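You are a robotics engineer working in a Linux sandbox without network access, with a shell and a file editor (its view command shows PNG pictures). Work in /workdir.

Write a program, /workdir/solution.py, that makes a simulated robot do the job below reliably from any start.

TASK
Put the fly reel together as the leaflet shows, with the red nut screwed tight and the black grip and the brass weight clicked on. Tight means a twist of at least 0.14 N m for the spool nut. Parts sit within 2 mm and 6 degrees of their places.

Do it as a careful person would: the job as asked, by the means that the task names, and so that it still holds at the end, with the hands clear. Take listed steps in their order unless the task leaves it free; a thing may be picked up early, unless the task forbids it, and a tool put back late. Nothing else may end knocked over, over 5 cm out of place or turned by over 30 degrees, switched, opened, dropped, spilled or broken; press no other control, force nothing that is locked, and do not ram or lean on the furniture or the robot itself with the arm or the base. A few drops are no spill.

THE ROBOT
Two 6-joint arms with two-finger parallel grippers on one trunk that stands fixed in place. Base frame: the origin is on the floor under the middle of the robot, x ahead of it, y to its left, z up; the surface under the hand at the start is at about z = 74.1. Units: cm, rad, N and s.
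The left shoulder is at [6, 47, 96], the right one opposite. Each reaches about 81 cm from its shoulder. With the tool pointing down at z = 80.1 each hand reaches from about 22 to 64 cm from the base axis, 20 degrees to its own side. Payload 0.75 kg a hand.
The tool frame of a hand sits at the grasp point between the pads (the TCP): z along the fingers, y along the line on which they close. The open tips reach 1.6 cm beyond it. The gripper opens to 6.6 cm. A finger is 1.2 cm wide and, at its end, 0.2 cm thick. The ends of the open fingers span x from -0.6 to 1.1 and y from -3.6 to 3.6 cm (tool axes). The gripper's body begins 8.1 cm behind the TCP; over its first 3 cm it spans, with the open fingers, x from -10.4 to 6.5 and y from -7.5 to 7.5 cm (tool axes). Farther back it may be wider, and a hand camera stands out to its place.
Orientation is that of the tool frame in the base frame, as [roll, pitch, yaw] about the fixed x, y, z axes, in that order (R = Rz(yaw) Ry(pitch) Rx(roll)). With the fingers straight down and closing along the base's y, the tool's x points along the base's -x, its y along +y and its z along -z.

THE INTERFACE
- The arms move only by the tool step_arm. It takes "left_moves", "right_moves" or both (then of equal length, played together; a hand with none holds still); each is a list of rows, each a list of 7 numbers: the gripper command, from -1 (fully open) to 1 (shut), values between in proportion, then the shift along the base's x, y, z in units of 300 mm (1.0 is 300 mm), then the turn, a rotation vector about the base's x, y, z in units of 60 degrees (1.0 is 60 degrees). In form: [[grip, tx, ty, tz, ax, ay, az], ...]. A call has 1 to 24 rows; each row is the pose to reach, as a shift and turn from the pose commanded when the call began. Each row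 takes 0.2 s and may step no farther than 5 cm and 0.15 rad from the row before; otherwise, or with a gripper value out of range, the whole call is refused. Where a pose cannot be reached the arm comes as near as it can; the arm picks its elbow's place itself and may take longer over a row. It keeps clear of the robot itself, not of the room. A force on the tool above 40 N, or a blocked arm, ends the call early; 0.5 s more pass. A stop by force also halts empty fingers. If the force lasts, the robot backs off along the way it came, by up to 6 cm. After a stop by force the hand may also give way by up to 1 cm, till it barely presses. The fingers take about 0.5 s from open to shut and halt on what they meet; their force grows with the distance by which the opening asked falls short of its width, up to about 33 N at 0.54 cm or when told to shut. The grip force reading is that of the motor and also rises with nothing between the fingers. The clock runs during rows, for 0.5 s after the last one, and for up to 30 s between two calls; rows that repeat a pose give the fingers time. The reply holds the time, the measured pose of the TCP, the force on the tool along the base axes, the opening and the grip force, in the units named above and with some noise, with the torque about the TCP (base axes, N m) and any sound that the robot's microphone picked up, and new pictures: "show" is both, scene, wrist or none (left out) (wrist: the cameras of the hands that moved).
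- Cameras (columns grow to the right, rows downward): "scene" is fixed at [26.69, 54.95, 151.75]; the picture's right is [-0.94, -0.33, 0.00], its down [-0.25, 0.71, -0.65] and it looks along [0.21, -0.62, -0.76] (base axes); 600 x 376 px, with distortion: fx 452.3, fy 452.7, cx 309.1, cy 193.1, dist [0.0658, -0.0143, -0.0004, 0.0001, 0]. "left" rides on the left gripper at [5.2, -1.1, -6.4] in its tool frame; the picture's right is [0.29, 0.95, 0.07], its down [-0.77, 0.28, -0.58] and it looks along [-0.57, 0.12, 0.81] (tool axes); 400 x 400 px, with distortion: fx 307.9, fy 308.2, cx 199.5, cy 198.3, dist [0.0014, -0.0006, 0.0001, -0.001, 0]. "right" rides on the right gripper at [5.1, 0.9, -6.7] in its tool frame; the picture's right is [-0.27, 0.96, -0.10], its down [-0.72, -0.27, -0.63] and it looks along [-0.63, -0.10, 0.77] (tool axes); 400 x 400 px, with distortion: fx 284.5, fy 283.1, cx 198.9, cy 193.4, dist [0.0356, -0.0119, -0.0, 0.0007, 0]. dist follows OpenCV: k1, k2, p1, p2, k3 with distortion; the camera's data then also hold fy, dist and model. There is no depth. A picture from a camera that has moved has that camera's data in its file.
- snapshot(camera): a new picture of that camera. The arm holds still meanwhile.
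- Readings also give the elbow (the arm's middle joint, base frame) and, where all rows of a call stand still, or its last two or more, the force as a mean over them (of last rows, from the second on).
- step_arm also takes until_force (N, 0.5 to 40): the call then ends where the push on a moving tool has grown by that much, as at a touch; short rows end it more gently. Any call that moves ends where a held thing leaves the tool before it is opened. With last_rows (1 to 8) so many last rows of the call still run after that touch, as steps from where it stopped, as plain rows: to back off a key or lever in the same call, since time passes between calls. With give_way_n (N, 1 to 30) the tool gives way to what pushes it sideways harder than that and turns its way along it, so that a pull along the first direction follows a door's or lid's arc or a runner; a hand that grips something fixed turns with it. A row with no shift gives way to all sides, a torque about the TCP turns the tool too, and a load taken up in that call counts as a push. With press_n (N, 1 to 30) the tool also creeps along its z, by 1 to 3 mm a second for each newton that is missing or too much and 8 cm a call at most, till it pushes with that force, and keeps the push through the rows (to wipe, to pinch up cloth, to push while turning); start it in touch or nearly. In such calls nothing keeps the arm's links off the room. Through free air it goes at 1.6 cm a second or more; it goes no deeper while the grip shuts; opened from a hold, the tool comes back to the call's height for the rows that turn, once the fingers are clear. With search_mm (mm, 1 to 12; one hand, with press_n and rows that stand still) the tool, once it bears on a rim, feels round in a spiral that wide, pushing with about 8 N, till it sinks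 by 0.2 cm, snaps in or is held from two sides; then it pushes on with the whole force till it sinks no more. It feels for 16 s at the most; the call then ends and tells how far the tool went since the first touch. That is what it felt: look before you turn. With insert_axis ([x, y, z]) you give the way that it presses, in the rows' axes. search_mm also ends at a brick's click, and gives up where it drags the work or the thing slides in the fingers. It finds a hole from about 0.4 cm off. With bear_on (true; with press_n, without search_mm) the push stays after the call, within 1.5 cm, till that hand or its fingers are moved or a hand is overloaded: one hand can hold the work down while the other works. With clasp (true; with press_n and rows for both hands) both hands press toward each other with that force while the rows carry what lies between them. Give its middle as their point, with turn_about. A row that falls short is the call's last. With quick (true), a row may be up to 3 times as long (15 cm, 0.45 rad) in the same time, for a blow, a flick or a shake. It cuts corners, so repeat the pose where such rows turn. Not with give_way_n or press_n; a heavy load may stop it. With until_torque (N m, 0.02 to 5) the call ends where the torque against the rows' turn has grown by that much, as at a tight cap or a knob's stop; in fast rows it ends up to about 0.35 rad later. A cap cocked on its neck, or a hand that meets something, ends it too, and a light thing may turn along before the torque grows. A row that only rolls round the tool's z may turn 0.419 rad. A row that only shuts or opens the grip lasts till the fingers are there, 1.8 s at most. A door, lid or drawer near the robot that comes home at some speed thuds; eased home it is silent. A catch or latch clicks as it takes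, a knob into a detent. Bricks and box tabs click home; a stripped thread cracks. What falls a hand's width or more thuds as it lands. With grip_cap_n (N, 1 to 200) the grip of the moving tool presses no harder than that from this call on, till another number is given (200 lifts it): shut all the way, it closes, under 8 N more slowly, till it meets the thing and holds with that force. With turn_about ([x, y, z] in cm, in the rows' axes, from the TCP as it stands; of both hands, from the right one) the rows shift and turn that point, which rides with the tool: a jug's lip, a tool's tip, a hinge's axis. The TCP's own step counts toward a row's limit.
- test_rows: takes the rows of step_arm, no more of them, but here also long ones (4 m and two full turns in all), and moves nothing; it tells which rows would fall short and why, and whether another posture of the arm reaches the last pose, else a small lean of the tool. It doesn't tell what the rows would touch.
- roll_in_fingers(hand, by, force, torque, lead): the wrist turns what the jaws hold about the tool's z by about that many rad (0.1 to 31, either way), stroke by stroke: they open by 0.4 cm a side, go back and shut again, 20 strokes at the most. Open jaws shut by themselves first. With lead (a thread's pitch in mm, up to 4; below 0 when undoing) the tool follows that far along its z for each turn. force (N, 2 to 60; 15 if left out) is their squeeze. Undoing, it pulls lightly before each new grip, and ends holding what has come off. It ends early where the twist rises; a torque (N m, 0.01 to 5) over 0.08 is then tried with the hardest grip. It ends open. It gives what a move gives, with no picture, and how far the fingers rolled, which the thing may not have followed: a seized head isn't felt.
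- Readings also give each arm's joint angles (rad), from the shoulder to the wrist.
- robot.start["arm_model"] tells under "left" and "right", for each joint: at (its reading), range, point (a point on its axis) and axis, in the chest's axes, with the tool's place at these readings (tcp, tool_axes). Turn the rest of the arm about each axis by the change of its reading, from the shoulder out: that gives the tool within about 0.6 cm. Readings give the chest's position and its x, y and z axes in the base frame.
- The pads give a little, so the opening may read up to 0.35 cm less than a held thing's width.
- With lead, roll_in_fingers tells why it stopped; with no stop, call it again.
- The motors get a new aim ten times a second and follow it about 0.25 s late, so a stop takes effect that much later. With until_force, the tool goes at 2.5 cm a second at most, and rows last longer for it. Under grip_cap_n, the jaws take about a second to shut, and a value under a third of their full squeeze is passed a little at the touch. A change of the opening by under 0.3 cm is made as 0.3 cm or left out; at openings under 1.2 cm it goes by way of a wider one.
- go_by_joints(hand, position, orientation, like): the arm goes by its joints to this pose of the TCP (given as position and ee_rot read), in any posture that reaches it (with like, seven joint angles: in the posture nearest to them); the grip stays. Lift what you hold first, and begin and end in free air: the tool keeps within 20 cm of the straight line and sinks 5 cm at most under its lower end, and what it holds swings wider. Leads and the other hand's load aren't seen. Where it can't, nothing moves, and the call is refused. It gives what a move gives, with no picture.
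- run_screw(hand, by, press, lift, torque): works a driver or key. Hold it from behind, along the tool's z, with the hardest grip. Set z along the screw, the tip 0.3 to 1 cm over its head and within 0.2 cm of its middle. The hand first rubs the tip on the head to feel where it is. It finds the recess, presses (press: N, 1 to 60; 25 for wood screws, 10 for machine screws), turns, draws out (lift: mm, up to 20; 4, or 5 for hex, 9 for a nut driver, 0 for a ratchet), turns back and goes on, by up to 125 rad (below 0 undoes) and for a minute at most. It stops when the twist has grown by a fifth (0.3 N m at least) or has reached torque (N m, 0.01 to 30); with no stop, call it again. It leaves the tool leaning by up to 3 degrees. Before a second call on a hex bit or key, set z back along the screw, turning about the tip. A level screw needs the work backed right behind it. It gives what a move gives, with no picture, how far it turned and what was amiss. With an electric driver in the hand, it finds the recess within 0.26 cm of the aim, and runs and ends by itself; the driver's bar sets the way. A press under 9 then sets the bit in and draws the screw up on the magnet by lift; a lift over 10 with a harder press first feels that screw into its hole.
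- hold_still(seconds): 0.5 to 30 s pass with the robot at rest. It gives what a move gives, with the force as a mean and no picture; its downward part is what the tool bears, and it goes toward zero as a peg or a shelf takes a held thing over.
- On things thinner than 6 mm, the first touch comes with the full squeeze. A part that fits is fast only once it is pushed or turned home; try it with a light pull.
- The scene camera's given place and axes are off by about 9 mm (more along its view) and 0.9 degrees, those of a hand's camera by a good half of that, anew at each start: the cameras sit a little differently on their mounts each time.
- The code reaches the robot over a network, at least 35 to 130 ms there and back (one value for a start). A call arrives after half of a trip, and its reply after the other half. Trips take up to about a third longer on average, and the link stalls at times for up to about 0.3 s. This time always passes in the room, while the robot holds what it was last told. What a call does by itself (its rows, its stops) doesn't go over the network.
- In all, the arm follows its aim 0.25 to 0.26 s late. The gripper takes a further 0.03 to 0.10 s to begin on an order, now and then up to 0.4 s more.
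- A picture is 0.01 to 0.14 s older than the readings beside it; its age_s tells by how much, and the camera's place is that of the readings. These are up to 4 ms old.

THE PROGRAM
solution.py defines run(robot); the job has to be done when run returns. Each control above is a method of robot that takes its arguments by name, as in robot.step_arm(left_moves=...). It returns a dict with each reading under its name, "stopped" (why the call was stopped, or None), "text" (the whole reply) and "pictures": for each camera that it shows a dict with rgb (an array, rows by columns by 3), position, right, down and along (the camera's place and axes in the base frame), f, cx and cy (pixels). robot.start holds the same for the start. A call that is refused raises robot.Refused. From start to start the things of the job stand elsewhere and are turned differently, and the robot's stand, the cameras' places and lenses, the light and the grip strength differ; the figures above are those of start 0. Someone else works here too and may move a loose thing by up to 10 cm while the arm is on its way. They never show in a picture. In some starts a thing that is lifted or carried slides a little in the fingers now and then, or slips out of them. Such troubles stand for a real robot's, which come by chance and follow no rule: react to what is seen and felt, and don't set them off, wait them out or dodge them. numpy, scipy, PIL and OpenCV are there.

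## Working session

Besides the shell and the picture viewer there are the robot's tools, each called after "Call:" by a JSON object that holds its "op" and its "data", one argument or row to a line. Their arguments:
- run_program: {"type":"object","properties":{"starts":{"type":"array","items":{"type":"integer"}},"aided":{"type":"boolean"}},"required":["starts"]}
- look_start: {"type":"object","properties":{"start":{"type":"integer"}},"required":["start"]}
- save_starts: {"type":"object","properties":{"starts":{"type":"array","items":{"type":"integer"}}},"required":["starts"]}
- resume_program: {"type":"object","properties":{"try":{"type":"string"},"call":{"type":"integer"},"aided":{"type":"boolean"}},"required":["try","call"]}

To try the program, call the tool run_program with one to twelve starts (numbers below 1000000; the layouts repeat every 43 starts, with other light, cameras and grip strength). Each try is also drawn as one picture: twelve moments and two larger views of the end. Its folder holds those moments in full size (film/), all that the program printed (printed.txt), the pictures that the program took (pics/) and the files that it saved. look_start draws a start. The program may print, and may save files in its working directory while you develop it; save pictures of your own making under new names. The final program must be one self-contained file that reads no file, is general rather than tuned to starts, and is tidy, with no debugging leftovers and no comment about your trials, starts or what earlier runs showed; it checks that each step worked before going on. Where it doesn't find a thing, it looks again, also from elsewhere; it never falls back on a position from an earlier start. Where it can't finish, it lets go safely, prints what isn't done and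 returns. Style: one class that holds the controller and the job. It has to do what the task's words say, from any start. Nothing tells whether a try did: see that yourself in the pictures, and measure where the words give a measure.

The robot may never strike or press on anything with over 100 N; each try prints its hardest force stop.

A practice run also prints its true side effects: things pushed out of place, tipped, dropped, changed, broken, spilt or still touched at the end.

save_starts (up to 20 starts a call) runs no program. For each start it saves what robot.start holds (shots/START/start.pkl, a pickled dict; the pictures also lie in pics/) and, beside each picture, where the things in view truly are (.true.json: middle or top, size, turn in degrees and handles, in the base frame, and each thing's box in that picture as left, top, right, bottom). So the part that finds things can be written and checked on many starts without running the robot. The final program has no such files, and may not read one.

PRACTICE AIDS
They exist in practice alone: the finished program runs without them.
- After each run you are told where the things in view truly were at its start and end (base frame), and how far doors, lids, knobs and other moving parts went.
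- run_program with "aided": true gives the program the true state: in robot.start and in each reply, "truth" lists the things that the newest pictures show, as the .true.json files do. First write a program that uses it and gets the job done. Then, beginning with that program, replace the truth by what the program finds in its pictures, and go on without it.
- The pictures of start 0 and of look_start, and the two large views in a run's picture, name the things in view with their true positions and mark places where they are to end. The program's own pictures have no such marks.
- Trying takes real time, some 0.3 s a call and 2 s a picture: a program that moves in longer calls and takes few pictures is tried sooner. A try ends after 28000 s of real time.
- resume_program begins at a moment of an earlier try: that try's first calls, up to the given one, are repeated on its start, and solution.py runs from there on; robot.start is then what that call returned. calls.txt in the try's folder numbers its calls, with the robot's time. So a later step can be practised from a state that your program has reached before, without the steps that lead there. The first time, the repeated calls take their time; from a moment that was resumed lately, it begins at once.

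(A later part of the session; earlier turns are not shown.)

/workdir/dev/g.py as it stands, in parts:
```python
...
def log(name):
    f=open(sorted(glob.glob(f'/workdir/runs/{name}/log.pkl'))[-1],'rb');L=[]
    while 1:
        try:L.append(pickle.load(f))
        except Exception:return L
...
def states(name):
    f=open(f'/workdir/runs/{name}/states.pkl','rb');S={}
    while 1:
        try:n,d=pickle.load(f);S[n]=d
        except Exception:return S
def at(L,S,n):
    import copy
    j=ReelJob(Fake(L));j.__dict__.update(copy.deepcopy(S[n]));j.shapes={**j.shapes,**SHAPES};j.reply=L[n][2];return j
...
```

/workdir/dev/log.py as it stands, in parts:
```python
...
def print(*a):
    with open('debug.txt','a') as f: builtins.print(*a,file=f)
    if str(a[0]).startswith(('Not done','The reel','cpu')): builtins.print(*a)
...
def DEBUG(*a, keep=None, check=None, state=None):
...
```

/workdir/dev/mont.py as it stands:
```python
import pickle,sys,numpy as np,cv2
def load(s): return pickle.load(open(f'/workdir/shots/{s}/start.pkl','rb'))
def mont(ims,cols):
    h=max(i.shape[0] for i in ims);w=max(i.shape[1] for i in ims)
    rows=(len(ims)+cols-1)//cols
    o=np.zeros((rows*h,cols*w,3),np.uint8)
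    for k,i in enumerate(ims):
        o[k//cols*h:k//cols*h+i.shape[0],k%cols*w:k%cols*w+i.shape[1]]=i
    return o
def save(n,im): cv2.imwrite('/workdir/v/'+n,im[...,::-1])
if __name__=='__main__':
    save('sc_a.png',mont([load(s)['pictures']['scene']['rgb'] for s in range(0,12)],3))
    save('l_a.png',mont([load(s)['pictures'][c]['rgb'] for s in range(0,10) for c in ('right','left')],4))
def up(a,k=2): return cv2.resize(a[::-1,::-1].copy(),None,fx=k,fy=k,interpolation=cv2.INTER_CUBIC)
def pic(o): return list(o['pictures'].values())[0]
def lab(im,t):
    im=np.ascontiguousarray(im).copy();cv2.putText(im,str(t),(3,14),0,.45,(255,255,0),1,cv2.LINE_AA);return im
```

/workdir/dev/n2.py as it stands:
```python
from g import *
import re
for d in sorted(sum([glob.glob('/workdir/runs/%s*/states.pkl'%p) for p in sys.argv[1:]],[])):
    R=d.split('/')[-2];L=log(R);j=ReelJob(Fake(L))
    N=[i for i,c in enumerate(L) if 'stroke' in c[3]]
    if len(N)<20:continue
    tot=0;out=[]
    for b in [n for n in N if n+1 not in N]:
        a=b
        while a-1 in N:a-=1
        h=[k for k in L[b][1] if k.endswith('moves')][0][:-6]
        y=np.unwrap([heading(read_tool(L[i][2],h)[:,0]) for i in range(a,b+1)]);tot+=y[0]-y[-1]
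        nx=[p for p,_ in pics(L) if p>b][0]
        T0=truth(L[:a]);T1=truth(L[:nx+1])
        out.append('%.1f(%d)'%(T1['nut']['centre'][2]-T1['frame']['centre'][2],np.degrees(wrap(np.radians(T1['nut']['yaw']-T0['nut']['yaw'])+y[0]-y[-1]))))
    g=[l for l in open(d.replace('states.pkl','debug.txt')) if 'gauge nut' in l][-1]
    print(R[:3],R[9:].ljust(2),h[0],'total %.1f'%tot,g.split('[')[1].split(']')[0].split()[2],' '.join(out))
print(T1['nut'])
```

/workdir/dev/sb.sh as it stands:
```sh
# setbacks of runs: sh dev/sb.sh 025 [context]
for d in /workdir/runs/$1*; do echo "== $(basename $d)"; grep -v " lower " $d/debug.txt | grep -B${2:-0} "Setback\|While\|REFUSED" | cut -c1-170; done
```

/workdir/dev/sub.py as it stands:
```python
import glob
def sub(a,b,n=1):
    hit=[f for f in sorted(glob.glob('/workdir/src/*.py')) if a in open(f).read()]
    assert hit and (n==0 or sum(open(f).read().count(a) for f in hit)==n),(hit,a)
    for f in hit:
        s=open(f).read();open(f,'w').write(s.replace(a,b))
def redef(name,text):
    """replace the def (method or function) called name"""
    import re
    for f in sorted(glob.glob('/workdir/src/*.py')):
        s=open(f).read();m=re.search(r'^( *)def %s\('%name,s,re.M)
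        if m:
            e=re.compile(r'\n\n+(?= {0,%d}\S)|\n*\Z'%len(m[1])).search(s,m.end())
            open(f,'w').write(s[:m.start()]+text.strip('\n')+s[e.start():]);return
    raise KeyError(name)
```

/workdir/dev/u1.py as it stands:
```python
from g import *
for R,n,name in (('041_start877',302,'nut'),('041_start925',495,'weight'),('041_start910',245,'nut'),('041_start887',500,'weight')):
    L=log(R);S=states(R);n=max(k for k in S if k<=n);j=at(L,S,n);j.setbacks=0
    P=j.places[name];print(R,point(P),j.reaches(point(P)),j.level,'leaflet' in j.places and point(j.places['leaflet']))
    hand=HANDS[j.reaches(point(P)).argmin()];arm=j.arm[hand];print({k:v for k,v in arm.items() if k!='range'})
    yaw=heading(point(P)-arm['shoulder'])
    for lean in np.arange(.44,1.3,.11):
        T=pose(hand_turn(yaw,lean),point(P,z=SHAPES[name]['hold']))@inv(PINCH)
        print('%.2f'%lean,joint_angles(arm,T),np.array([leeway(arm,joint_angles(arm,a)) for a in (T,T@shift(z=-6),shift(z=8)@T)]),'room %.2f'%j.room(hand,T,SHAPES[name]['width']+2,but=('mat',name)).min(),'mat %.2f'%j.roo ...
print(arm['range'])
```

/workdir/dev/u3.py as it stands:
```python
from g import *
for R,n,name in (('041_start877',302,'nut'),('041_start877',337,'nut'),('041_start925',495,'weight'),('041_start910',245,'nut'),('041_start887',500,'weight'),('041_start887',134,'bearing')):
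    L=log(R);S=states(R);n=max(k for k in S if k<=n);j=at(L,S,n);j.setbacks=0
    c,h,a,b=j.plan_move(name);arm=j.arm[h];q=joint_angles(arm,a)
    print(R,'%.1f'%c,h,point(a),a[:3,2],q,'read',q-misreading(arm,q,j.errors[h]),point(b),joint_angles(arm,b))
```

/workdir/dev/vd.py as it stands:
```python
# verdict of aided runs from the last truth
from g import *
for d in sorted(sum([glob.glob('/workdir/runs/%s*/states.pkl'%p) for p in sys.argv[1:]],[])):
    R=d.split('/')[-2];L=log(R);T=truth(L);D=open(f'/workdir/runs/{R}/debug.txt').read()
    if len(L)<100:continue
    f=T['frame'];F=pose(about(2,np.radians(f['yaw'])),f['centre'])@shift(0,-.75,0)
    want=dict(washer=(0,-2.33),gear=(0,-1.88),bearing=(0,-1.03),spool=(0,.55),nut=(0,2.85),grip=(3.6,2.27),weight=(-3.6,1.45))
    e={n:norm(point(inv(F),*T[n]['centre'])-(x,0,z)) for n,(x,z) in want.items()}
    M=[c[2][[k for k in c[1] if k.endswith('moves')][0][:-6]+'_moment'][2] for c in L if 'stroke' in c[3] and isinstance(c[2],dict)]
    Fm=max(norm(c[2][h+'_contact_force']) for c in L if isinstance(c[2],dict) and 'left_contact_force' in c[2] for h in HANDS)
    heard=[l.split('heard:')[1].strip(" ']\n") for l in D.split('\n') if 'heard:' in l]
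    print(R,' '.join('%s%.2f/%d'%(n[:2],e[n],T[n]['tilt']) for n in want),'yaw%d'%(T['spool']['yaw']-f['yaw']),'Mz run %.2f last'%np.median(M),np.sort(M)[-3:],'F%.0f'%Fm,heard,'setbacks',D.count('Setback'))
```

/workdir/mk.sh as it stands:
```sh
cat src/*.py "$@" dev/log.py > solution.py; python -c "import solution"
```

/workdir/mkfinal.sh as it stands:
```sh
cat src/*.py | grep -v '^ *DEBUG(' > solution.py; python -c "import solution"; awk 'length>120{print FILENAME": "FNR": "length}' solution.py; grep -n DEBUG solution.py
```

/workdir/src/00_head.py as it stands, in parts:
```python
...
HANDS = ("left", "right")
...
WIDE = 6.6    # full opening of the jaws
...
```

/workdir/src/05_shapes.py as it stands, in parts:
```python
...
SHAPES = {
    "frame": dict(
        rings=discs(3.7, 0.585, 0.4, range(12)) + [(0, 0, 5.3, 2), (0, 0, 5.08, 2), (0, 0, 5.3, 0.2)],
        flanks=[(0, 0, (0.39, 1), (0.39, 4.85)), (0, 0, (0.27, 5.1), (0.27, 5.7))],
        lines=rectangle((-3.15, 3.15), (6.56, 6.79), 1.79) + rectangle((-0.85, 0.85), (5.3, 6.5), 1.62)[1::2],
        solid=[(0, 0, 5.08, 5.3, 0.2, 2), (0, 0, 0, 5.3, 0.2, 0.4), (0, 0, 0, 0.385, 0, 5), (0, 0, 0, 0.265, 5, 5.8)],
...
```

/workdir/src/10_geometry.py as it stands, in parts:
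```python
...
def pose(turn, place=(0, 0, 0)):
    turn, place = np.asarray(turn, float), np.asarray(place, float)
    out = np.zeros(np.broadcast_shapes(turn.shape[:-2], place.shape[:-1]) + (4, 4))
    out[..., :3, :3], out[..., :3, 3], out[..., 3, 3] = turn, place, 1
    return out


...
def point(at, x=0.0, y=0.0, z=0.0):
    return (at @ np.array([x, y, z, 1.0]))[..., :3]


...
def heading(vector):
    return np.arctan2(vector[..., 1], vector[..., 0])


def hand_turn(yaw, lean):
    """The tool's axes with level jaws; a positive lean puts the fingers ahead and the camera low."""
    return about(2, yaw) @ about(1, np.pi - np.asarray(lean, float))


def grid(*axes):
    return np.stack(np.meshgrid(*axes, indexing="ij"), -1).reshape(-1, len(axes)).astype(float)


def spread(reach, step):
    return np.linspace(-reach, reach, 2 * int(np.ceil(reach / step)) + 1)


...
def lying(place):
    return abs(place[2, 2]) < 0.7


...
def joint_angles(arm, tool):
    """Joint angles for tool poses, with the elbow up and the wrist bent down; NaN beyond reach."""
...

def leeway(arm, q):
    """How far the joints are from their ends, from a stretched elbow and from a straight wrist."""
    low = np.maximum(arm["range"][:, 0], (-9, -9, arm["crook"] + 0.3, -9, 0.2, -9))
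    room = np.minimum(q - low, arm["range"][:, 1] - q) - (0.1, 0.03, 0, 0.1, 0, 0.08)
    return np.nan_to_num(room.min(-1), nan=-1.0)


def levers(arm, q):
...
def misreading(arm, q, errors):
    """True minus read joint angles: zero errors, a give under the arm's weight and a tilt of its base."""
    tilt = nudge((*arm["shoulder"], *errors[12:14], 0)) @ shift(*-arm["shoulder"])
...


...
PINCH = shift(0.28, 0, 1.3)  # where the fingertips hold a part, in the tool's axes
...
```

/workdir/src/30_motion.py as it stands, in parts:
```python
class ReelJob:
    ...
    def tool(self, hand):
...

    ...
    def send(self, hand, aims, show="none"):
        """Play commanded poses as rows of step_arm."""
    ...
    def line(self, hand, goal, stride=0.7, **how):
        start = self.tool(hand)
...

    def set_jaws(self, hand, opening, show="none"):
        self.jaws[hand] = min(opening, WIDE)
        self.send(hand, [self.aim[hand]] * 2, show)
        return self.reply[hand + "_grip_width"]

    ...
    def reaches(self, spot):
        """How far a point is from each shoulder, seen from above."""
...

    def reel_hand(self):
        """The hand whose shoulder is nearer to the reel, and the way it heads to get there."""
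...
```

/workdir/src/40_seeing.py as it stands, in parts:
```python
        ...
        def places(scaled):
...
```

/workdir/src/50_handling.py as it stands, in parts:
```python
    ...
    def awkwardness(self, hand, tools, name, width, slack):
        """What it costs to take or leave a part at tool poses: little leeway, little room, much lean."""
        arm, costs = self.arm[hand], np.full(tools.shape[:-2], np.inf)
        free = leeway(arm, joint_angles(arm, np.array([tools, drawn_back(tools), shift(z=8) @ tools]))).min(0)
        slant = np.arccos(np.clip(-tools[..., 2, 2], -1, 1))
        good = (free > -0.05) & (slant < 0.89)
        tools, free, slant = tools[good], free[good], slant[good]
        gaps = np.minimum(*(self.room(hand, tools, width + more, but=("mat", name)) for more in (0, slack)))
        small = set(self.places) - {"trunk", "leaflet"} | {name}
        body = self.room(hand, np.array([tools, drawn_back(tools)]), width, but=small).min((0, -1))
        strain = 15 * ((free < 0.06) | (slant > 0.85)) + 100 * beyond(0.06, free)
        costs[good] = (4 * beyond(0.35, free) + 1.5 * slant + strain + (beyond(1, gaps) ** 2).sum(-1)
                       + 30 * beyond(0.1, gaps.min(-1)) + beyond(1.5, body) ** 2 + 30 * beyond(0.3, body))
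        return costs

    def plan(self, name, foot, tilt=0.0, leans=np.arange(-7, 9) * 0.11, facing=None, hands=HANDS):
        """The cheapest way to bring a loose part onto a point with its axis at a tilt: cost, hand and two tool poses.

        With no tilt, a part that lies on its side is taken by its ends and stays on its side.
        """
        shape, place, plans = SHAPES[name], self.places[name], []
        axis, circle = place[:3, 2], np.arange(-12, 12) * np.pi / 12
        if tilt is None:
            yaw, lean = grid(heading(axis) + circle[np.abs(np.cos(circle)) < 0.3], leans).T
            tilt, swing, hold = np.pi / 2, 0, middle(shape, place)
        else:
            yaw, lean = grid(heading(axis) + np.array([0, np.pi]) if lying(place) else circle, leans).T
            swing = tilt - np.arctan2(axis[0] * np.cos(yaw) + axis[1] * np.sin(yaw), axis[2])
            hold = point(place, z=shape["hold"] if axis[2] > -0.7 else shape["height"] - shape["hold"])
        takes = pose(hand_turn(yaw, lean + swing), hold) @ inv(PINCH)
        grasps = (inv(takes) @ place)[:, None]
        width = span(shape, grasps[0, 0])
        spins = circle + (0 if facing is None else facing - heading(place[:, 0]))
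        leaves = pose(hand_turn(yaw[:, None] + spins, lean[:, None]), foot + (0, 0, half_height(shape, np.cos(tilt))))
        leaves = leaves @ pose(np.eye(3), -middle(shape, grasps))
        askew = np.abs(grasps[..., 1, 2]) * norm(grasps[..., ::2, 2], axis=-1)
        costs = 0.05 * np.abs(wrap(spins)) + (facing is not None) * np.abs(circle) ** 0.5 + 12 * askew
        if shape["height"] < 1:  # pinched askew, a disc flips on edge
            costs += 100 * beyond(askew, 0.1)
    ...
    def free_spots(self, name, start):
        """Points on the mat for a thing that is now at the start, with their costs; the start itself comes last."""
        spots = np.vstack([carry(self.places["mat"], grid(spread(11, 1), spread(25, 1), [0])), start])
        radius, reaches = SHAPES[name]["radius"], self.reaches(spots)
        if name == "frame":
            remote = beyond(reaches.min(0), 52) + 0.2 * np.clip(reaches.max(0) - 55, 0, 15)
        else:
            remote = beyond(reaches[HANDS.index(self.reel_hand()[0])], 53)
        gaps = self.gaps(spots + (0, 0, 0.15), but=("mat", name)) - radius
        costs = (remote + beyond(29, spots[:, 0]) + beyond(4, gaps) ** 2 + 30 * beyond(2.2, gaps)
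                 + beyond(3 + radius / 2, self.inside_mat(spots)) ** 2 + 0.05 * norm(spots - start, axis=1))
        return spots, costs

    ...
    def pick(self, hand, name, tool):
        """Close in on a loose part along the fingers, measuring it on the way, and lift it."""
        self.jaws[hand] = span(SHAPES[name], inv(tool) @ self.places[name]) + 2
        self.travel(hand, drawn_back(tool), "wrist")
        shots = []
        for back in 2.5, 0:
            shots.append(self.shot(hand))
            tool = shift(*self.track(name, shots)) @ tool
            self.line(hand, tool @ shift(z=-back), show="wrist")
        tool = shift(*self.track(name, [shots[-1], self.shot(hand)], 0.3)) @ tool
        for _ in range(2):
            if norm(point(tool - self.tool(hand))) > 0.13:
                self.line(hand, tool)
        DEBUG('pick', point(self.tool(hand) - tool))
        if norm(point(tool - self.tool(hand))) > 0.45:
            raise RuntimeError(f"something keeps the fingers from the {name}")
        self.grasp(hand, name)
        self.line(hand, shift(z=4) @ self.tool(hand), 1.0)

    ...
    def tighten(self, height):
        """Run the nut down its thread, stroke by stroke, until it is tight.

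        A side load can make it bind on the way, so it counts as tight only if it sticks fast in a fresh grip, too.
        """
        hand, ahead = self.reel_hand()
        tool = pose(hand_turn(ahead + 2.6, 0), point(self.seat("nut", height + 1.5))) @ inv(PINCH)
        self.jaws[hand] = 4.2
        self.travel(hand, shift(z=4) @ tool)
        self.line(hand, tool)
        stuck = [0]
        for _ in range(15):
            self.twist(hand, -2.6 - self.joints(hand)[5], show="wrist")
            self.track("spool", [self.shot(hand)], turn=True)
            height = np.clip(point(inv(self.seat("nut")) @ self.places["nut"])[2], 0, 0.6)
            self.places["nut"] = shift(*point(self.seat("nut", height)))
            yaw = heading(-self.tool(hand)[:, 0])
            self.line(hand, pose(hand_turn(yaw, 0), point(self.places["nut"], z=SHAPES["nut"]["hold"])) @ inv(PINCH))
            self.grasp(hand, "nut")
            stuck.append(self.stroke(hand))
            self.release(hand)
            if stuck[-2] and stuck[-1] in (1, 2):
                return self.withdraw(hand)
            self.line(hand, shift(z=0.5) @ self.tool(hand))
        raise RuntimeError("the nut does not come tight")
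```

```bash
cd /workdir && sh mkfinal.sh; sed -n '/===== bearing/,$p' runs/043_start2035/debug.txt | cut -c1-200 | head -8; sh dev/sb.sh 043 | grep -v "^--" | uniq -c | cut -c1-200; cd dev; python vd.py 043 2>/dev/null | cut -c1-170; python n2.py 043 2>/dev/null | cut -c1-24 | tr '\n' ' '; sed -i "s/^for R,n,name in .*/for R,n,name in (('043_start2035',179,'bearing'),):/; s/np.arange(.44,1.3,.11)/np.arange(.8,1.05,.04)/" u1.py; python u1.py | head -9;  sed -n '/===== nut/,$p' runs/042_start877/debug.txt | cut -c1-200 | head -16
```

```text
135 ===== bearing t 331.60 cpu 50.94
139 locate bearing 0.76 | TRUE bearing [ 0.07  0.43 -0.01] tilt 0/0
139 plan bearing inf left [63.38 -1.07 75.04] [ 0.  0. -1.] [36.97 -5.48 77.21] [ 0.  0. -1.]
139 move bearing inf left [62.56 -1.07 74.47] [ 0.7   0.   -0.71] [ 32.89 -13.67  74.93] [-0.7  -0.   -0.72]
Setback: no hand can get at the bearing.
143 track frame 0.73 [1.   0.96] [ 0.04 -0.01  0.01] | TRUE frame [0.07 0.23 0.07] tilt 0/0 dyaw 1
146 locate bearing 0.71 | TRUE bearing [ 0.08  0.39 -0.01] tilt 0/0
146 plan bearing inf left [63.39 -1.11 75.04] [ 0.  0. -1.] [37.01 -5.49 77.22] [ 0.  0. -1.]
      1 == 043_start2021
      1 Setback: the weight is not home.
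      1 == 043_start2022
      1 Setback: the grip is not where it was.
      1 == 043_start2024
      1 Setback: the weight is not where it was.
      1 == 043_start2025
      1 == 043_start2026
      1 Setback: the fingers missed the nut.
      1 Setback: the weight is not where it was.
      1 == 043_start2027
      1 == 043_start2029
      1 Setback: the weight is not where it was.
      1 == 043_start2030
      1 Setback: the spool is not where it was.
      1 == 043_start2032
      1 == 043_start2035
      6 Setback: no hand can get at the bearing.
043_start2021 wa0.10/0 ge0.07/0 be0.08/1 sp0.09/1 nu0.09/0 gr0.12/1 we0.07/1 yaw-1 Mz run 0.07 last [0.29 0.32 0.33] F28 ['snap', 'snap'] setbacks 1
043_start2022 wa0.05/0 ge0.09/0 be0.05/0 sp0.07/0 nu0.07/0 gr0.07/0 we0.12/0 yaw0 Mz run 0.08 last [0.26 0.37 0.38] F30 ['snap', 'snap'] setbacks 1
043_start2024 wa0.05/0 ge0.05/0 be0.60/0 sp0.07/1 nu0.07/0 gr0.07/1 we0.07/1 yaw0 Mz run 0.07 last [0.27 0.32 0.33] F31 ['snap', 'snap'] setbacks 1
043_start2025 wa0.17/0 ge0.10/0 be0.08/1 sp0.06/1 nu0.06/0 gr0.20/1 we0.09/1 yaw2 Mz run 0.05 last [0.37 0.42 0.46] F29 ['snap', 'snap'] setbacks 0
043_start2026 wa0.11/0 ge0.08/0 be0.10/0 sp0.09/0 nu0.09/0 gr0.10/0 we0.09/0 yaw0 Mz run 0.06 last [0.22 0.28 0.33] F32 ['snap', 'snap'] setbacks 2
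043_start2027 wa0.06/0 ge0.13/0 be0.06/1 sp0.07/1 nu0.11/0 gr0.13/1 we0.13/1 yaw-1 Mz run 0.10 last [0.32 0.35 0.36] F30 ['snap', 'snap'] setbacks 0
043_start2029 wa0.11/0 ge0.08/0 be0.04/1 sp0.05/1 nu0.05/0 gr0.08/1 we0.11/1 yaw0 Mz run 0.06 last [0.33 0.44 0.54] F30 ['snap', 'snap'] setbacks 1
043_start2030 wa0.05/0 ge0.05/0 be0.05/1 sp0.15/1 nu0.07/0 gr0.16/1 we0.15/1 yaw0 Mz run 0.09 last [0.29 0.31 0.36] F29 ['snap', 'snap'] setbacks 1
043_start2032 wa0.06/0 ge0.09/0 be0.06/1 sp0.08/1 nu0.07/0 gr0.15/1 we0.07/1 yaw0 Mz run 0.08 last [0.27 0.3  0.3 ] F27 ['snap', 'snap'] setbacks 0
043_start2035 wa0.06/0 ge0.06/0 be27.32/0 sp14.48/0 nu28.67/0 gr12.66/85 we15.77/0 yaw-69 Mz run nan last [] F28 [] setbacks 6
043 2021 r total 38.8 0. 043 2022 r total 37.8 0. 043 2024 l total 38.4 0. 043 2025 r total 38.7 0. 043 2026 r total 38.6 -0 043 2027 r total 38.6 0. 043 2029 r total 38.0 0. 043 2030 r total 38.2 -0 043 2032 l total 38.4 0. {'name': 'spool nut', 'c 043_start2035 [63.78 -0.93 72.98] [75.08 73.89] 73.44529889133123 [69.76 11.26 73.54]
{'shoulder': array([  6.  , -46.99,  96.  ]), 'upper': np.float64(30.580369520331175), 'crook': np.float64(0.19597105331092463), 'fore': np.float64(30.000098333172176), 'hand': np.float64(19.981744168115053)}
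0.80 [ 0.67  1.29  0.61  0.    0.44 -0.  ] [-0.1   0.06  0.07] room 6.42 mat -0.42
0.84 [ 0.67  1.27  0.69  0.    0.35 -0.  ] [-0.08 -0.02  0.09] room 6.42 mat -0.42
0.88 [ 0.67  1.25  0.75  0.    0.26 -0.  ] [-0.06 -0.1   0.12] room 6.43 mat -0.78
0.92 [ 0.67  1.24  0.8   0.    0.19 -0.  ] [-0.05 -0.18  0.09] room 6.43 mat -1.20
0.96 [ 0.67  1.23  0.84  0.    0.11 -0.  ] [-0.09 -0.19  0.01] room 6.00 mat -1.61
1.00 [ 0.67  1.23  0.87  0.    0.04 -0.  ] [-0.16 -0.19 -0.06] room 5.19 mat -2.02
1.04 [ 0.67  1.23  0.9   3.14  0.03 -3.14] [-0.19 -0.19 -0.13] room 4.31 mat -2.44sed: can't read runs/042_start877/debug.txt: No such file or directory
```

```bash
cd /workdir/dev && cat > u4.py <<'EOF'
from g import *
for R,n,name in (('043_start2035',179,'bearing'),('043_start2035',143,'bearing'),('041_start877',337,'nut')):
    L=log(R);S=states(R);n=max(k for k in S if k<=n);j=at(L,S,n);j.setbacks=0
    P=j.places[name];print(R,point(P),j.level)
    hand=HANDS[j.reaches(point(P)).argmin()];arm=j.arm[hand]
    yaw=heading(point(P)-arm['shoulder'])
    for dy,lean,up in (0.11,.88,0),(0,.88,0),(0,.88,.3),(0.11,.92,.3),(0,.92,.3):
        T=pose(hand_turn(yaw+dy,lean),point(P,z=SHAPES[name]['hold']+up))@inv(PINCH);q=joint_angles(arm,T)
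        print(dy,lean,up,'%.3f read %.3f'%(q[1],(q-misreading(arm,q,j.errors[hand]))[1]))
EOF
python u4.py; sed -n '/===== nut/,$p' ../runs/042_start877/debug.txt | cut -c1-200 | head -16; grep -B12 -A3 "missed the nut" ../runs/043_start2026/debug.txt | cut -c1-170;  grep -B32 -A3 "is not home" ../runs/043_start2021/debug.txt | cut -c1-170
```

```text
043_start2035 [63.78 -0.93 72.98] 73.44529889133123
0.11 0.88 0 1.257 read 1.254
0 0.88 0 1.250 read 1.247
0 0.88 0.3 1.242 read 1.239
0.11 0.92 0.3 1.237 read 1.234
0 0.92 0.3 1.230 read 1.227
043_start2035 [63.67 -1.07 73.09] 73.44529889133123
0.11 0.88 0 1.245 read 1.242
0 0.88 0 1.238 read 1.235
0 0.88 0.3 1.230 read 1.227
0.11 0.92 0.3 1.225 read 1.222
0 0.92 0.3 1.219 read 1.216
041_start877 [63.78 -1.32 74.18] 74.22944001655885
0.11 0.88 0 1.210 read 1.204
0 0.88 0 1.204 read 1.197
0 0.88 0.3 1.196 read 1.190
0.11 0.92 0.3 1.191 read 1.185
0 0.92 0.3 1.185 read 1.179
310 ===== nut t 689.90 cpu 74.98
314 locate nut 0.64 | TRUE nut [ 0.25 -0.19 -0.19] tilt 0/0
314 plan nut inf left [63.46 -1.19 76.27] [ 0.  0. -1.] [ 45.01 -13.32  81.89] [ 0.  0. -1.]
314 move nut 43.69 right [63.16 -1.77 76.01] [ 0.55  0.55 -0.64] [ 51.34 -22.64  76.03] [ 0.39  0.67 -0.64]
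315 track nut 0.68 [1.] [ 0.04  0.03 -0.  ] | TRUE nut [ 0.29 -0.16 -0.19] tilt 0/0
316 track nut 0.65 [1. 1.] [0. 0. 0.] | TRUE nut [ 0.29 -0.16 -0.19] tilt 0/0
317 track nut 0.61 [1. 1.] [ 0.    0.01 -0.  ] | TRUE nut [ 0.29 -0.15 -0.19] tilt 0/0
319 pick [-0.04 -0.18 -0.14]
320 grasp nut 2.56 25.60
322 inspect nut [0.66 0.55 0.06 0.43] [-0.1   0.01 -0.08] [ 0.41 -0.11 -0.5 ] | TRUE nut [ 0.29 -0.25 -0.18] tilt 0/0
324 lower 1.84 [-0.02 -0.07 -0.  ] [-4.2 -1.7  4.5]
325 lower 1.64 [ 0.   -0.12 -0.04] [-6.8 -2.6  5.9]
326 lower 1.43 [-0.05 -0.14 -0.04] [-8.6 -3.5  6.3]
327 lower 1.23 [ 0.06 -0.06  0.06] [-11.1  -4.    9.6]
328 lower 1.02 [ 0.05 -0.06  0.26] [-9.7 -4.8  9. ]
334 locate nut 0.61 | TRUE nut [ 0.25 -0.21 -0.15] tilt 0/0
397 twist 0.55 -1.75 [43.09 -9.14 82.28] [ -9.9 -10.9  10.5] [ 0.21 -0.11  0.04]
398 twist 0.55 -1.20 [43.23 -9.05 82.28] [-10.  -11.4  11.5] [ 0.25 -0.12 -0.02]
399 twist 0.55 -0.66 [43.34 -9.03 82.27] [-4.8 -5.4 12.5] [-0.25  0.32  0.04]
400 twist 0.55 -0.11 [43.52 -9.09 82.23] [-11.2 -12.4  11.9] [ 0.28 -0.02  0.05]
401 twist 0.55 0.43 [43.62 -9.2  82.26] [ 1.4  0.9 15.4] [-0.18  0.2   0.06]
402 twist 0.55 0.98 [43.67 -9.32 82.21] [ 0.5  0.1 16.5] [-0.02  0.07  0.07]
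403 twist 0.55 1.52 [43.61 -9.44 82.21] [ 4.7  6.5 16.9] [-0.26  0.25  0.09]
404 twist 0.55 2.07 [43.51 -9.48 82.19] [ 2.3  3.7 17.4] [-0.07  0.12  0.09]
405 twist 0.55 2.62 [43.36 -9.48 82.18] [ 5.6  5.8 17.7] [-0.25  0.27  0.06]
410 twist -5.22 -2.61 [43.59 -9.29 83.12] [-2.8 -2.   3.4] [-0.12  0.2  -0.03]
410 track spool 0.83 [0.75] [ 0.21  0.13 -0.04] | TRUE spool [ 0.27 -0.14 -0.13] tilt 0/0 dyaw -0
412 grasp nut 0.00 25.40
Setback: the fingers missed the nut.
418 track spool 0.85 [0.92 0.88] [-0.02  0.02 -0.05] | TRUE spool [ 0.25 -0.12 -0.18] tilt 0/0 dyaw -0
421 track spool 0.87 [0.95 0.93 0.88] [ 0.01 -0.01  0.04] | TRUE spool [ 0.27 -0.12 -0.13] tilt 0/0 dyaw -0
421 gauge nut 0.61 [-0.03 -0.04  0.04] [-0.23  0.23] [0.56 0.63 0.79] | TRUE nut [ 0.33 -0.2  -0.16] tilt 0/0
499 track weight 0.82 [1. 1.] [-0.  0. -0.] | TRUE weight [ 0.58  0.43 -0.12] tilt 1/0
499 pick [-0.04  0.06  0.02]
500 grasp weight 1.27 26.90
502 inspect weight [0.69 0.59 0.08 0.26] [-0.11  0.01 -0.07] [-0.04  0.02  0.  ] | TRUE weight [ 0.36  0.42 -0.11] tilt 1/0
502 track spool 0.85 [0.75] [-0.    0.03 -0.02] | TRUE spool [ 0.41  0.41 -0.15] tilt 0/0 dyaw 1
503 inspect weight [0.53 0.43 0.38 0.11] [-0.    0.01  0.  ] [-0.03  0.    0.  ] | TRUE weight [ 0.36  0.4  -0.09] tilt 0/1
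503 track spool 0.84 [0.64] [ 0.01 -0.03  0.02] | TRUE spool [ 0.42  0.38 -0.13] tilt 0/0 dyaw 1
505 lower 0.60 [-0.05  0.06  0.08] [ 8.6 13.5 -0.9]
506 lower 0.30 [-0.01  0.1   0.2 ] [1.8 1.7 4.5]
507 lower 0.00 [0.08 0.13 0.41] [2.8 1.8 8.2]
509 lower 0.00 [-0.05  0.04 -0.08] [ 7.2  8.6 -0.3]
510 press 7.00 [-0.09  0.01  0.05] [-3.7 -2.9  9.3]
511 press 11.00 [-0.09  0.    0.02] [-6.3 -8.1 14.2]
512 press 15.00 [-0.04  0.01 -0.05] [ 2.4  4.3 17.7]
513 press 19.00 [-0.08 -0.06 -0.35] [ 5.5  8.5 18.9]
514 press 19.00 [-0.11 -0.1  -0.58] [-4.2 -7.8 17.3]
515 press 19.00 [-0.11 -0.1  -0.6 ] [ 0.8 -1.  22.7]
521 track spool 0.85 [0.7  0.8  0.82] [-0.01 -0.06  0.01] | TRUE spool [ 0.41  0.42 -0.12] tilt 1/2 dyaw -180
521 gauge weight 0.60 [ 0.   -0.05  0.01] [0.5  3.22] [0.59 0.75 0.56] | TRUE weight [ 0.42  0.4  -0.23] tilt 3/2
523 track spool 0.90 [0.4] [-0.02  0.01  0.03] | TRUE spool [ 0.38  0.43 -0.09] tilt 2/2 dyaw 0
526 lower 0.65 [0.08 0.07 0.18] [6.5 9.  0.1]
527 lower 0.43 [0.04 0.03 0.21] [4.9 6.1 2.9]
528 lower 0.22 [0.02 0.06 0.01] [0.5 0.2 4.1]
529 lower 0.00 [0.03 0.07 0.21] [-0.2  1.1  2.7]
530 press 7.00 [-0.    0.02 -0.13] [ 5.9  7.5 10.7]
531 press 11.00 [-0.01  0.   -0.15] [ 1.7  2.1 13.6]
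532 press 15.00 [-0.02 -0.01 -0.16] [ 5.5  7.5 16.9]
533 press 19.00 [-0.06 -0.01 -0.17] [ 5.   5.4 20.8]
   # 534 ['heard: snap']
534 press 23.00 [-0.06  0.02 -0.22] [-0.1 -1.  22.4]
540 track spool 0.85 [0.85 0.81 0.62] [ 0.02 -0.05 -0.06] | TRUE spool [ 0.4   0.37 -0.14] tilt 2/2 dyaw 0
540 gauge weight 0.29 [ 0.03 -0.05 -0.14] [-0.35  2.62] [0.7  0.09 0.62] | TRUE weight [ 0.39  0.45 -0.34] tilt 3/2
Setback: the weight is not home.
544 track spool 0.85 [0.88 0.84] [0.01 0.01 0.01] | TRUE spool [ 0.41  0.39 -0.13] tilt 2/2 dyaw 0
547 track spool 0.85 [0.83 0.8  0.54] [-0.01  0.01  0.  ] | TRUE spool [ 0.41  0.4  -0.13] tilt 2/2 dyaw 0
547 gauge weight 0.70 [ 0.04  0.01 -0.04] [-1.82  2.72] [0.7  0.7  0.69] | TRUE weight [ 0.44  0.45 -0.24] tilt 3/2
```

```bash
cd /workdir/dev && cat > u5.py <<'EOF'
from g import *
L=log('043_start2026')
for n in list(range(388,395))+list(range(404,415)):
    c=L[n];o=c[2];print(n,c[3][-4:-1],o['time_s'],o['right_position'],o['right_grip_width'],o['right_gripper_force'],o['right_contact_force'],[t['centre'] for t in o.get('truth') or [] if t['name']=='spool nut'])
EOF
python u5.py
```

```text
388 ['release', 'line', 'follow'] 807.7 [42.95, -9.19, 82.9] 2.54 33.3 [-11.1, -11.1, 0.2] [[43.0, -9.2, 81.0]]
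389 ['tighten', 'release', 'set_jaws'] 809.3 [43.01, -9.14, 83.01] 3.83 0.3 [3.7, 4.1, 1.2] [[43.0, -9.1, 80.7]]
390 ['tighten', 'line', 'follow'] 810.3 [43.15, -9.11, 83.4] 3.83 0.1 [-0.8, 0.8, -6.6] [[43.0, -9.1, 80.7]]
391 ['tighten', 'twist', 'follow'] 815.3 [42.42, -9.23, 83.03] 3.83 0.1 [9.7, 11.5, -3.2] [[43.0, -9.1, 80.7]]
392 ['tighten', 'twist', 'follow'] 819.8 [43.18, -9.36, 83.36] 3.83 0.1 [-9.7, -9.1, -0.9] [[43.0, -9.1, 80.7]]
393 ['tighten', 'line', 'follow'] 821.0 [42.82, -9.2, 82.56] 3.83 0.0 [0.2, 0.1, 3.0] [[43.0, -9.1, 80.7]]
394 ['tighten', 'grasp', 'set_jaws'] 822.2 [42.77, -9.16, 82.53] 2.55 33.5 [-0.6, -2.0, 3.4] [[43.0, -9.2, 80.7]]
404 ['stroke', 'twist', 'follow'] 839.6 [43.21, -9.21, 82.36] 2.55 33.1 [2.3, 3.7, 17.4] [[43.1, -9.1, 80.6]]
405 ['stroke', 'twist', 'follow'] 841.4 [43.06, -9.21, 82.35] 2.55 32.9 [5.6, 5.8, 17.7] [[43.1, -9.1, 80.6]]
406 ['release', 'line', 'follow'] 842.2 [43.17, -9.11, 82.63] 2.55 33.2 [-9.4, -10.5, -3.0] [[43.2, -8.9, 80.9]]
407 ['tighten', 'release', 'set_jaws'] 844.2 [43.17, -9.11, 82.67] 3.85 0.1 [2.9, 4.2, 0.2] [[43.2, -9.0, 80.6]]
408 ['tighten', 'line', 'follow'] 845.0 [43.2, -9.04, 83.25] 3.85 0.0 [0.0, 0.1, -6.2] [[43.2, -9.0, 80.6]]
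409 ['tighten', 'twist', 'follow'] 849.8 [42.91, -8.93, 82.8] 3.85 0.1 [12.9, 14.0, -3.8] [[43.2, -9.0, 80.6]]
410 ['tighten', 'twist', 'follow'] 854.4 [43.29, -9.02, 83.29] 3.85 0.0 [-2.8, -2.0, 3.4] [[43.2, -9.0, 80.6]]
411 ['tighten', 'line', 'follow'] 855.6 [43.19, -8.82, 82.93] 3.85 0.1 [4.3, 3.9, 3.3] [[43.2, -9.0, 80.6]]
412 ['tighten', 'grasp', 'set_jaws'] 856.8 [43.23, -8.83, 83.02] 0.0 25.4 [-0.5, -0.2, 4.1] [[43.2, -8.9, 80.6]]
413 ['run', 'attempt', 'let_go'] 857.6 [43.23, -8.83, 83.02] 0.0 26.4 [0.0, -0.7, 2.5] [[43.2, -8.9, 80.6]]
414 ['run', 'attempt', 'let_go'] 858.4 [43.17, -8.89, 83.0] 0.0 26.0 [-7.0, -6.5, -2.5] [[43.2, -8.9, 80.6]]
```

```bash
cd /workdir/dev && python - <<'EOF'
from sub import *
sub('leans=np.arange(-7, 9) * 0.11','leans=(*spread(0.77, 0.11), 0.92)')
sub('good = (free > -0.05) & (slant < 0.89)','good = (free > -0.08) & (slant < 0.93)')
sub('''            yaw, lean = grid(heading(axis) + np.array([0, np.pi]) if lying(place) else circle, leans).T
''','''            yaws = heading(axis) + np.array([0, np.pi]) if lying(place) else self.nearer_hand(name)[1] + circle
            yaw, lean = grid(yaws, leans).T
''')
sub('''        takes = pose(hand_turn(yaw, lean + swing), hold) @ inv(PINCH)
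''','''        hold = hold + np.outer(np.abs(lean + swing) > 0.85, (0, 0, 0.3))  # so flat, the hand would touch the table
        takes = pose(hand_turn(yaw, lean + swing), hold) @ inv(PINCH)
''')
redef('reel_hand','''
    def nearer_hand(self, name):
        """The hand whose shoulder is nearer to a thing, and the way it heads to get there."""
        hand = HANDS[self.reaches(point(self.places[name])).argmin()]
        return hand, heading(point(self.places[name]) - self.arm[hand]["shoulder"])
''')
sub('self.reel_hand()','self.nearer_hand("frame")',0)
sub('''    def set_jaws(self, hand, opening, show="none"):''','''    def home_in(self, hand, goal):
        """Go to a pose, and once more if friction leaves the tool off it; gives how far off it ends."""
        for _ in range(2):
            if norm(point(goal - self.tool(hand))) > 0.13:
                self.line(hand, goal)
        return norm(point(goal - self.tool(hand)))

    def set_jaws(self, hand, opening, show="none"):''')
sub('''        for _ in range(2):
            if norm(point(tool - self.tool(hand))) > 0.13:
                self.line(hand, tool)
        DEBUG('pick', point(self.tool(hand) - tool))
        if norm(point(tool - self.tool(hand))) > 0.45:
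            raise RuntimeError(f"something keeps the fingers from the {name}")
''','''        if self.home_in(hand, tool) > 0.45:
            raise RuntimeError(f"something keeps the fingers from the {name}")
        DEBUG('pick', point(self.tool(hand) - tool))
''')
sub('''            self.line(hand, pose(hand_turn(yaw, 0), point(self.places["nut"], z=SHAPES["nut"]["hold"])) @ inv(PINCH))''',
'''            self.home_in(hand, pose(hand_turn(yaw, 0), point(self.places["nut"], z=SHAPES["nut"]["hold"])) @ inv(PINCH))''')
EOF
grep -n "set_jaws(" ../src/*.py | cut -c1-150; sed -i "s/^for R,n,name in (/for R,n,name in (('043_start2035',179,'bearing'),('043_start2035',143,'bearing'),/" u3.py; python u3.py
```

```text
../src/30_motion.py:90:    def set_jaws(self, hand, opening, show="none"):
../src/50_handling.py:105:        shape, width = SHAPES[name], self.set_jaws(hand, 0)
../src/50_handling.py:168:        self.set_jaws(hand, span(SHAPES[name], grasp) + 1.3)
../src/50_handling.py:293:        self.set_jaws(hand, opening)
../src/50_handling.py:297:        self.set_jaws(hand, 2.5 * opening)
../src/60_job.py:95:            if abs(self.set_jaws(hand, 0) - shape["width"]) < 0.2:
../src/60_job.py:97:            self.set_jaws(hand, shape["width"] + 2)
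../src/60_job.py:113:                self.set_jaws(hand, self.reply[hand + "_grip_width"] + 0.6)
043_start2035 inf left [62.9  -1.64 74.35] [ 0.55  0.44 -0.71] [-0.9  nan  nan  nan  nan  nan] read [nan nan nan nan nan nan] [ 32.65 -12.98  74.93] [-0.94   nan   nan   nan   nan   nan]
043_start2035 49.1 right [63.15 -1.77 75.04] [ 0.47  0.64 -0.6 ] [ 0.6   1.26  0.75  0.85  0.36 -1.03] read [ 0.59  1.25  0.75  0.83  0.37 -0.97] [ 38.04 -22.29  75.5 ] [ 0.26  0.7   2.04  1.37  0.94 -2.64]
041_start877 45.7 right [63.41 -2.02 76.14] [ 0.48  0.64 -0.61] [ 0.59  1.23  0.75  0.81  0.37 -0.98] read [ 0.57  1.23  0.76  0.88  0.38 -1.06] [ 43.87 -11.26  76.33] [ 0.99  0.74  1.86 -1.8   0.66  2.46]
041_start877 33.2 right [63.22 -1.75 76.16] [ 0.55  0.43 -0.72] [ 0.67  1.26  0.61 -0.    0.49  0.  ] read [ 0.65  1.26  0.62  0.08  0.5  -0.07] [ 44.03 -11.06  76.15] [ 1.    0.77  1.66 -1.21  0.73  2.08]
041_start925 4.9 left [60.73  2.47 76.19] [ 0.54 -0.44 -0.72] [-0.68  1.12  0.9  -0.    0.35  0.  ] read [-0.67  1.12  0.89 -0.05  0.36 -0.  ] [44.12 15.94 76.25] [-0.41  0.75  1.7  -1.12  0.85  2.18]
041_start910 28.3 right [61.17 -2.94 75.38] [ 0.54  0.43 -0.72] [ 0.67  1.15  0.87  0.    0.35 -0.  ] read [ 0.69  1.15  0.88 -0.06  0.33  0.01] [34.4  -5.36 75.46] [ 0.74  0.72  1.81  1.42  0.62 -2.21]
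041_start887 4.4 right [65.72 -9.92 76.49] [ 0.59  0.37 -0.72] [ 0.56  1.11  0.92 -0.    0.34  0.  ] read [ 0.57  1.1   0.93 -0.04  0.32 -0.  ] [ 50.54 -19.38  76.97] [ 0.33  0.73  1.72  1.28  0.66 -2.06]
041_start887 9.7 left [60.37  3.65 77.1 ] [ 0.48 -0.39 -0.79] [-0.67  1.1   0.86  0.    0.51 -0.  ] read [-0.66  1.1   0.85 -0.01  0.54 -0.  ] [ 35.57 -14.66  77.  ] [-1.22  1.12  0.82  0.52  0.69 -0.87]
```

```bash
cd /workdir/dev && python - <<'EOF'
from sub import *
sub('good = (free > -0.08)','good = (free > -0.05)')
redef('leeway','''
def leeway(arm, q):
    """How far the joints are from their ends and, less strictly, from a stretched elbow and a straight wrist."""
    ends = np.minimum(q - arm["range"][:, 0], arm["range"][:, 1] - q) - (0.1, 0.03, 0, 0.1, 0, 0.08)
    bent = np.minimum(q[..., 2] - arm["crook"] - 0.3, q[..., 4] - 0.2)
    return np.nan_to_num(np.minimum(ends.min(-1), np.maximum(bent, 0.4 * bent)), nan=-1.0)
''')
sub('''    def set_jaws(self, hand, opening, show="none"):
        self.jaws[hand] = min(opening, WIDE)
        self.send(hand, [self.aim[hand]] * 2, show)''','''    def set_jaws(self, hand, opening):
        self.jaws[hand] = min(opening, WIDE)
        self.send(hand, [self.aim[hand]] * 2)''')
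sub('''            yaw = heading(-self.tool(hand)[:, 0])
            self.home_in(hand, pose(hand_turn(yaw, 0), point(self.places["nut"], z=SHAPES["nut"]["hold"])) @ inv(PINCH))''','''            yaw, hold = heading(-self.tool(hand)[:, 0]), point(self.places["nut"], z=SHAPES["nut"]["hold"])
            self.home_in(hand, pose(hand_turn(yaw, 0), hold) @ inv(PINCH))''')
EOF
python u3.py; cd ..; sh mk.sh
```

```text
043_start2035 inf left [62.9  -1.64 74.35] [ 0.55  0.44 -0.71] [-0.9  nan  nan  nan  nan  nan] read [nan nan nan nan nan nan] [ 32.65 -12.98  74.93] [-0.94   nan   nan   nan   nan   nan]
043_start2035 47.3 right [62.99 -1.62 75.04] [ 0.63  0.5  -0.6 ] [ 0.67  1.22  0.83  0.    0.17 -0.  ] read [ 0.67  1.21  0.84 -0.03  0.18  0.06] [ 38.04 -22.29  75.5 ] [ 0.26  0.7   2.04  1.37  0.94 -2.64]
041_start877 45.0 right [63.25 -1.87 76.14] [ 0.62  0.49 -0.61] [ 0.67  1.19  0.83  0.    0.19 -0.  ] read [ 0.64  1.19  0.84  0.08  0.2  -0.08] [ 43.87 -11.26  76.33] [ 0.99  0.74  1.86 -1.8   0.66  2.46]
041_start877 44.4 right [62.98 -1.66 76.34] [ 0.73  0.32 -0.6 ] [ 0.74  1.22  0.77 -0.83  0.37  1.  ] read [ 0.72  1.22  0.78 -0.75  0.37  0.93] [ 43.87 -11.26  76.33] [ 0.99  0.74  1.86 -1.81  0.66  2.46]
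041_start925 4.9 left [60.73  2.47 76.19] [ 0.54 -0.44 -0.72] [-0.68  1.12  0.9  -0.    0.35  0.  ] read [-0.67  1.12  0.89 -0.05  0.36 -0.  ] [44.12 15.94 76.25] [-0.41  0.75  1.7  -1.12  0.85  2.18]
041_start910 28.3 right [61.17 -2.94 75.38] [ 0.54  0.43 -0.72] [ 0.67  1.15  0.87  0.    0.35 -0.  ] read [ 0.69  1.15  0.88 -0.06  0.33  0.01] [34.4  -5.36 75.46] [ 0.74  0.72  1.81  1.42  0.62 -2.21]
041_start887 4.4 right [65.72 -9.92 76.49] [ 0.59  0.37 -0.72] [ 0.56  1.11  0.92 -0.    0.34  0.  ] read [ 0.57  1.1   0.93 -0.04  0.32 -0.  ] [ 50.54 -19.38  76.97] [ 0.33  0.73  1.72  1.28  0.66 -2.06]
041_start887 9.7 left [60.37  3.65 77.1 ] [ 0.48 -0.39 -0.79] [-0.67  1.1   0.86  0.    0.51 -0.  ] read [-0.66  1.1   0.85 -0.01  0.54 -0.  ] [ 35.57 -14.66  77.  ] [-1.22  1.12  0.82  0.52  0.69 -0.87]
```

```bash
cd /workdir/dev && python - <<'EOF'
from sub import *
sub('(slant < 0.93)','(slant < 0.96)')
EOF
python u3.py | head -2; cd ..; sh mk.sh
```

```text
043_start2035 inf left [62.9  -1.64 74.35] [ 0.55  0.44 -0.71] [-0.9  nan  nan  nan  nan  nan] read [nan nan nan nan nan nan] [ 32.65 -12.98  74.93] [-0.94   nan   nan   nan   nan   nan]
043_start2035 47.3 right [62.99 -1.62 75.04] [ 0.63  0.5  -0.6 ] [ 0.67  1.22  0.83  0.    0.17 -0.  ] read [ 0.67  1.21  0.84 -0.03  0.18  0.06] [ 38.04 -22.29  75.5 ] [ 0.26  0.7   2.04  1.37  0.94 -2.64]
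```

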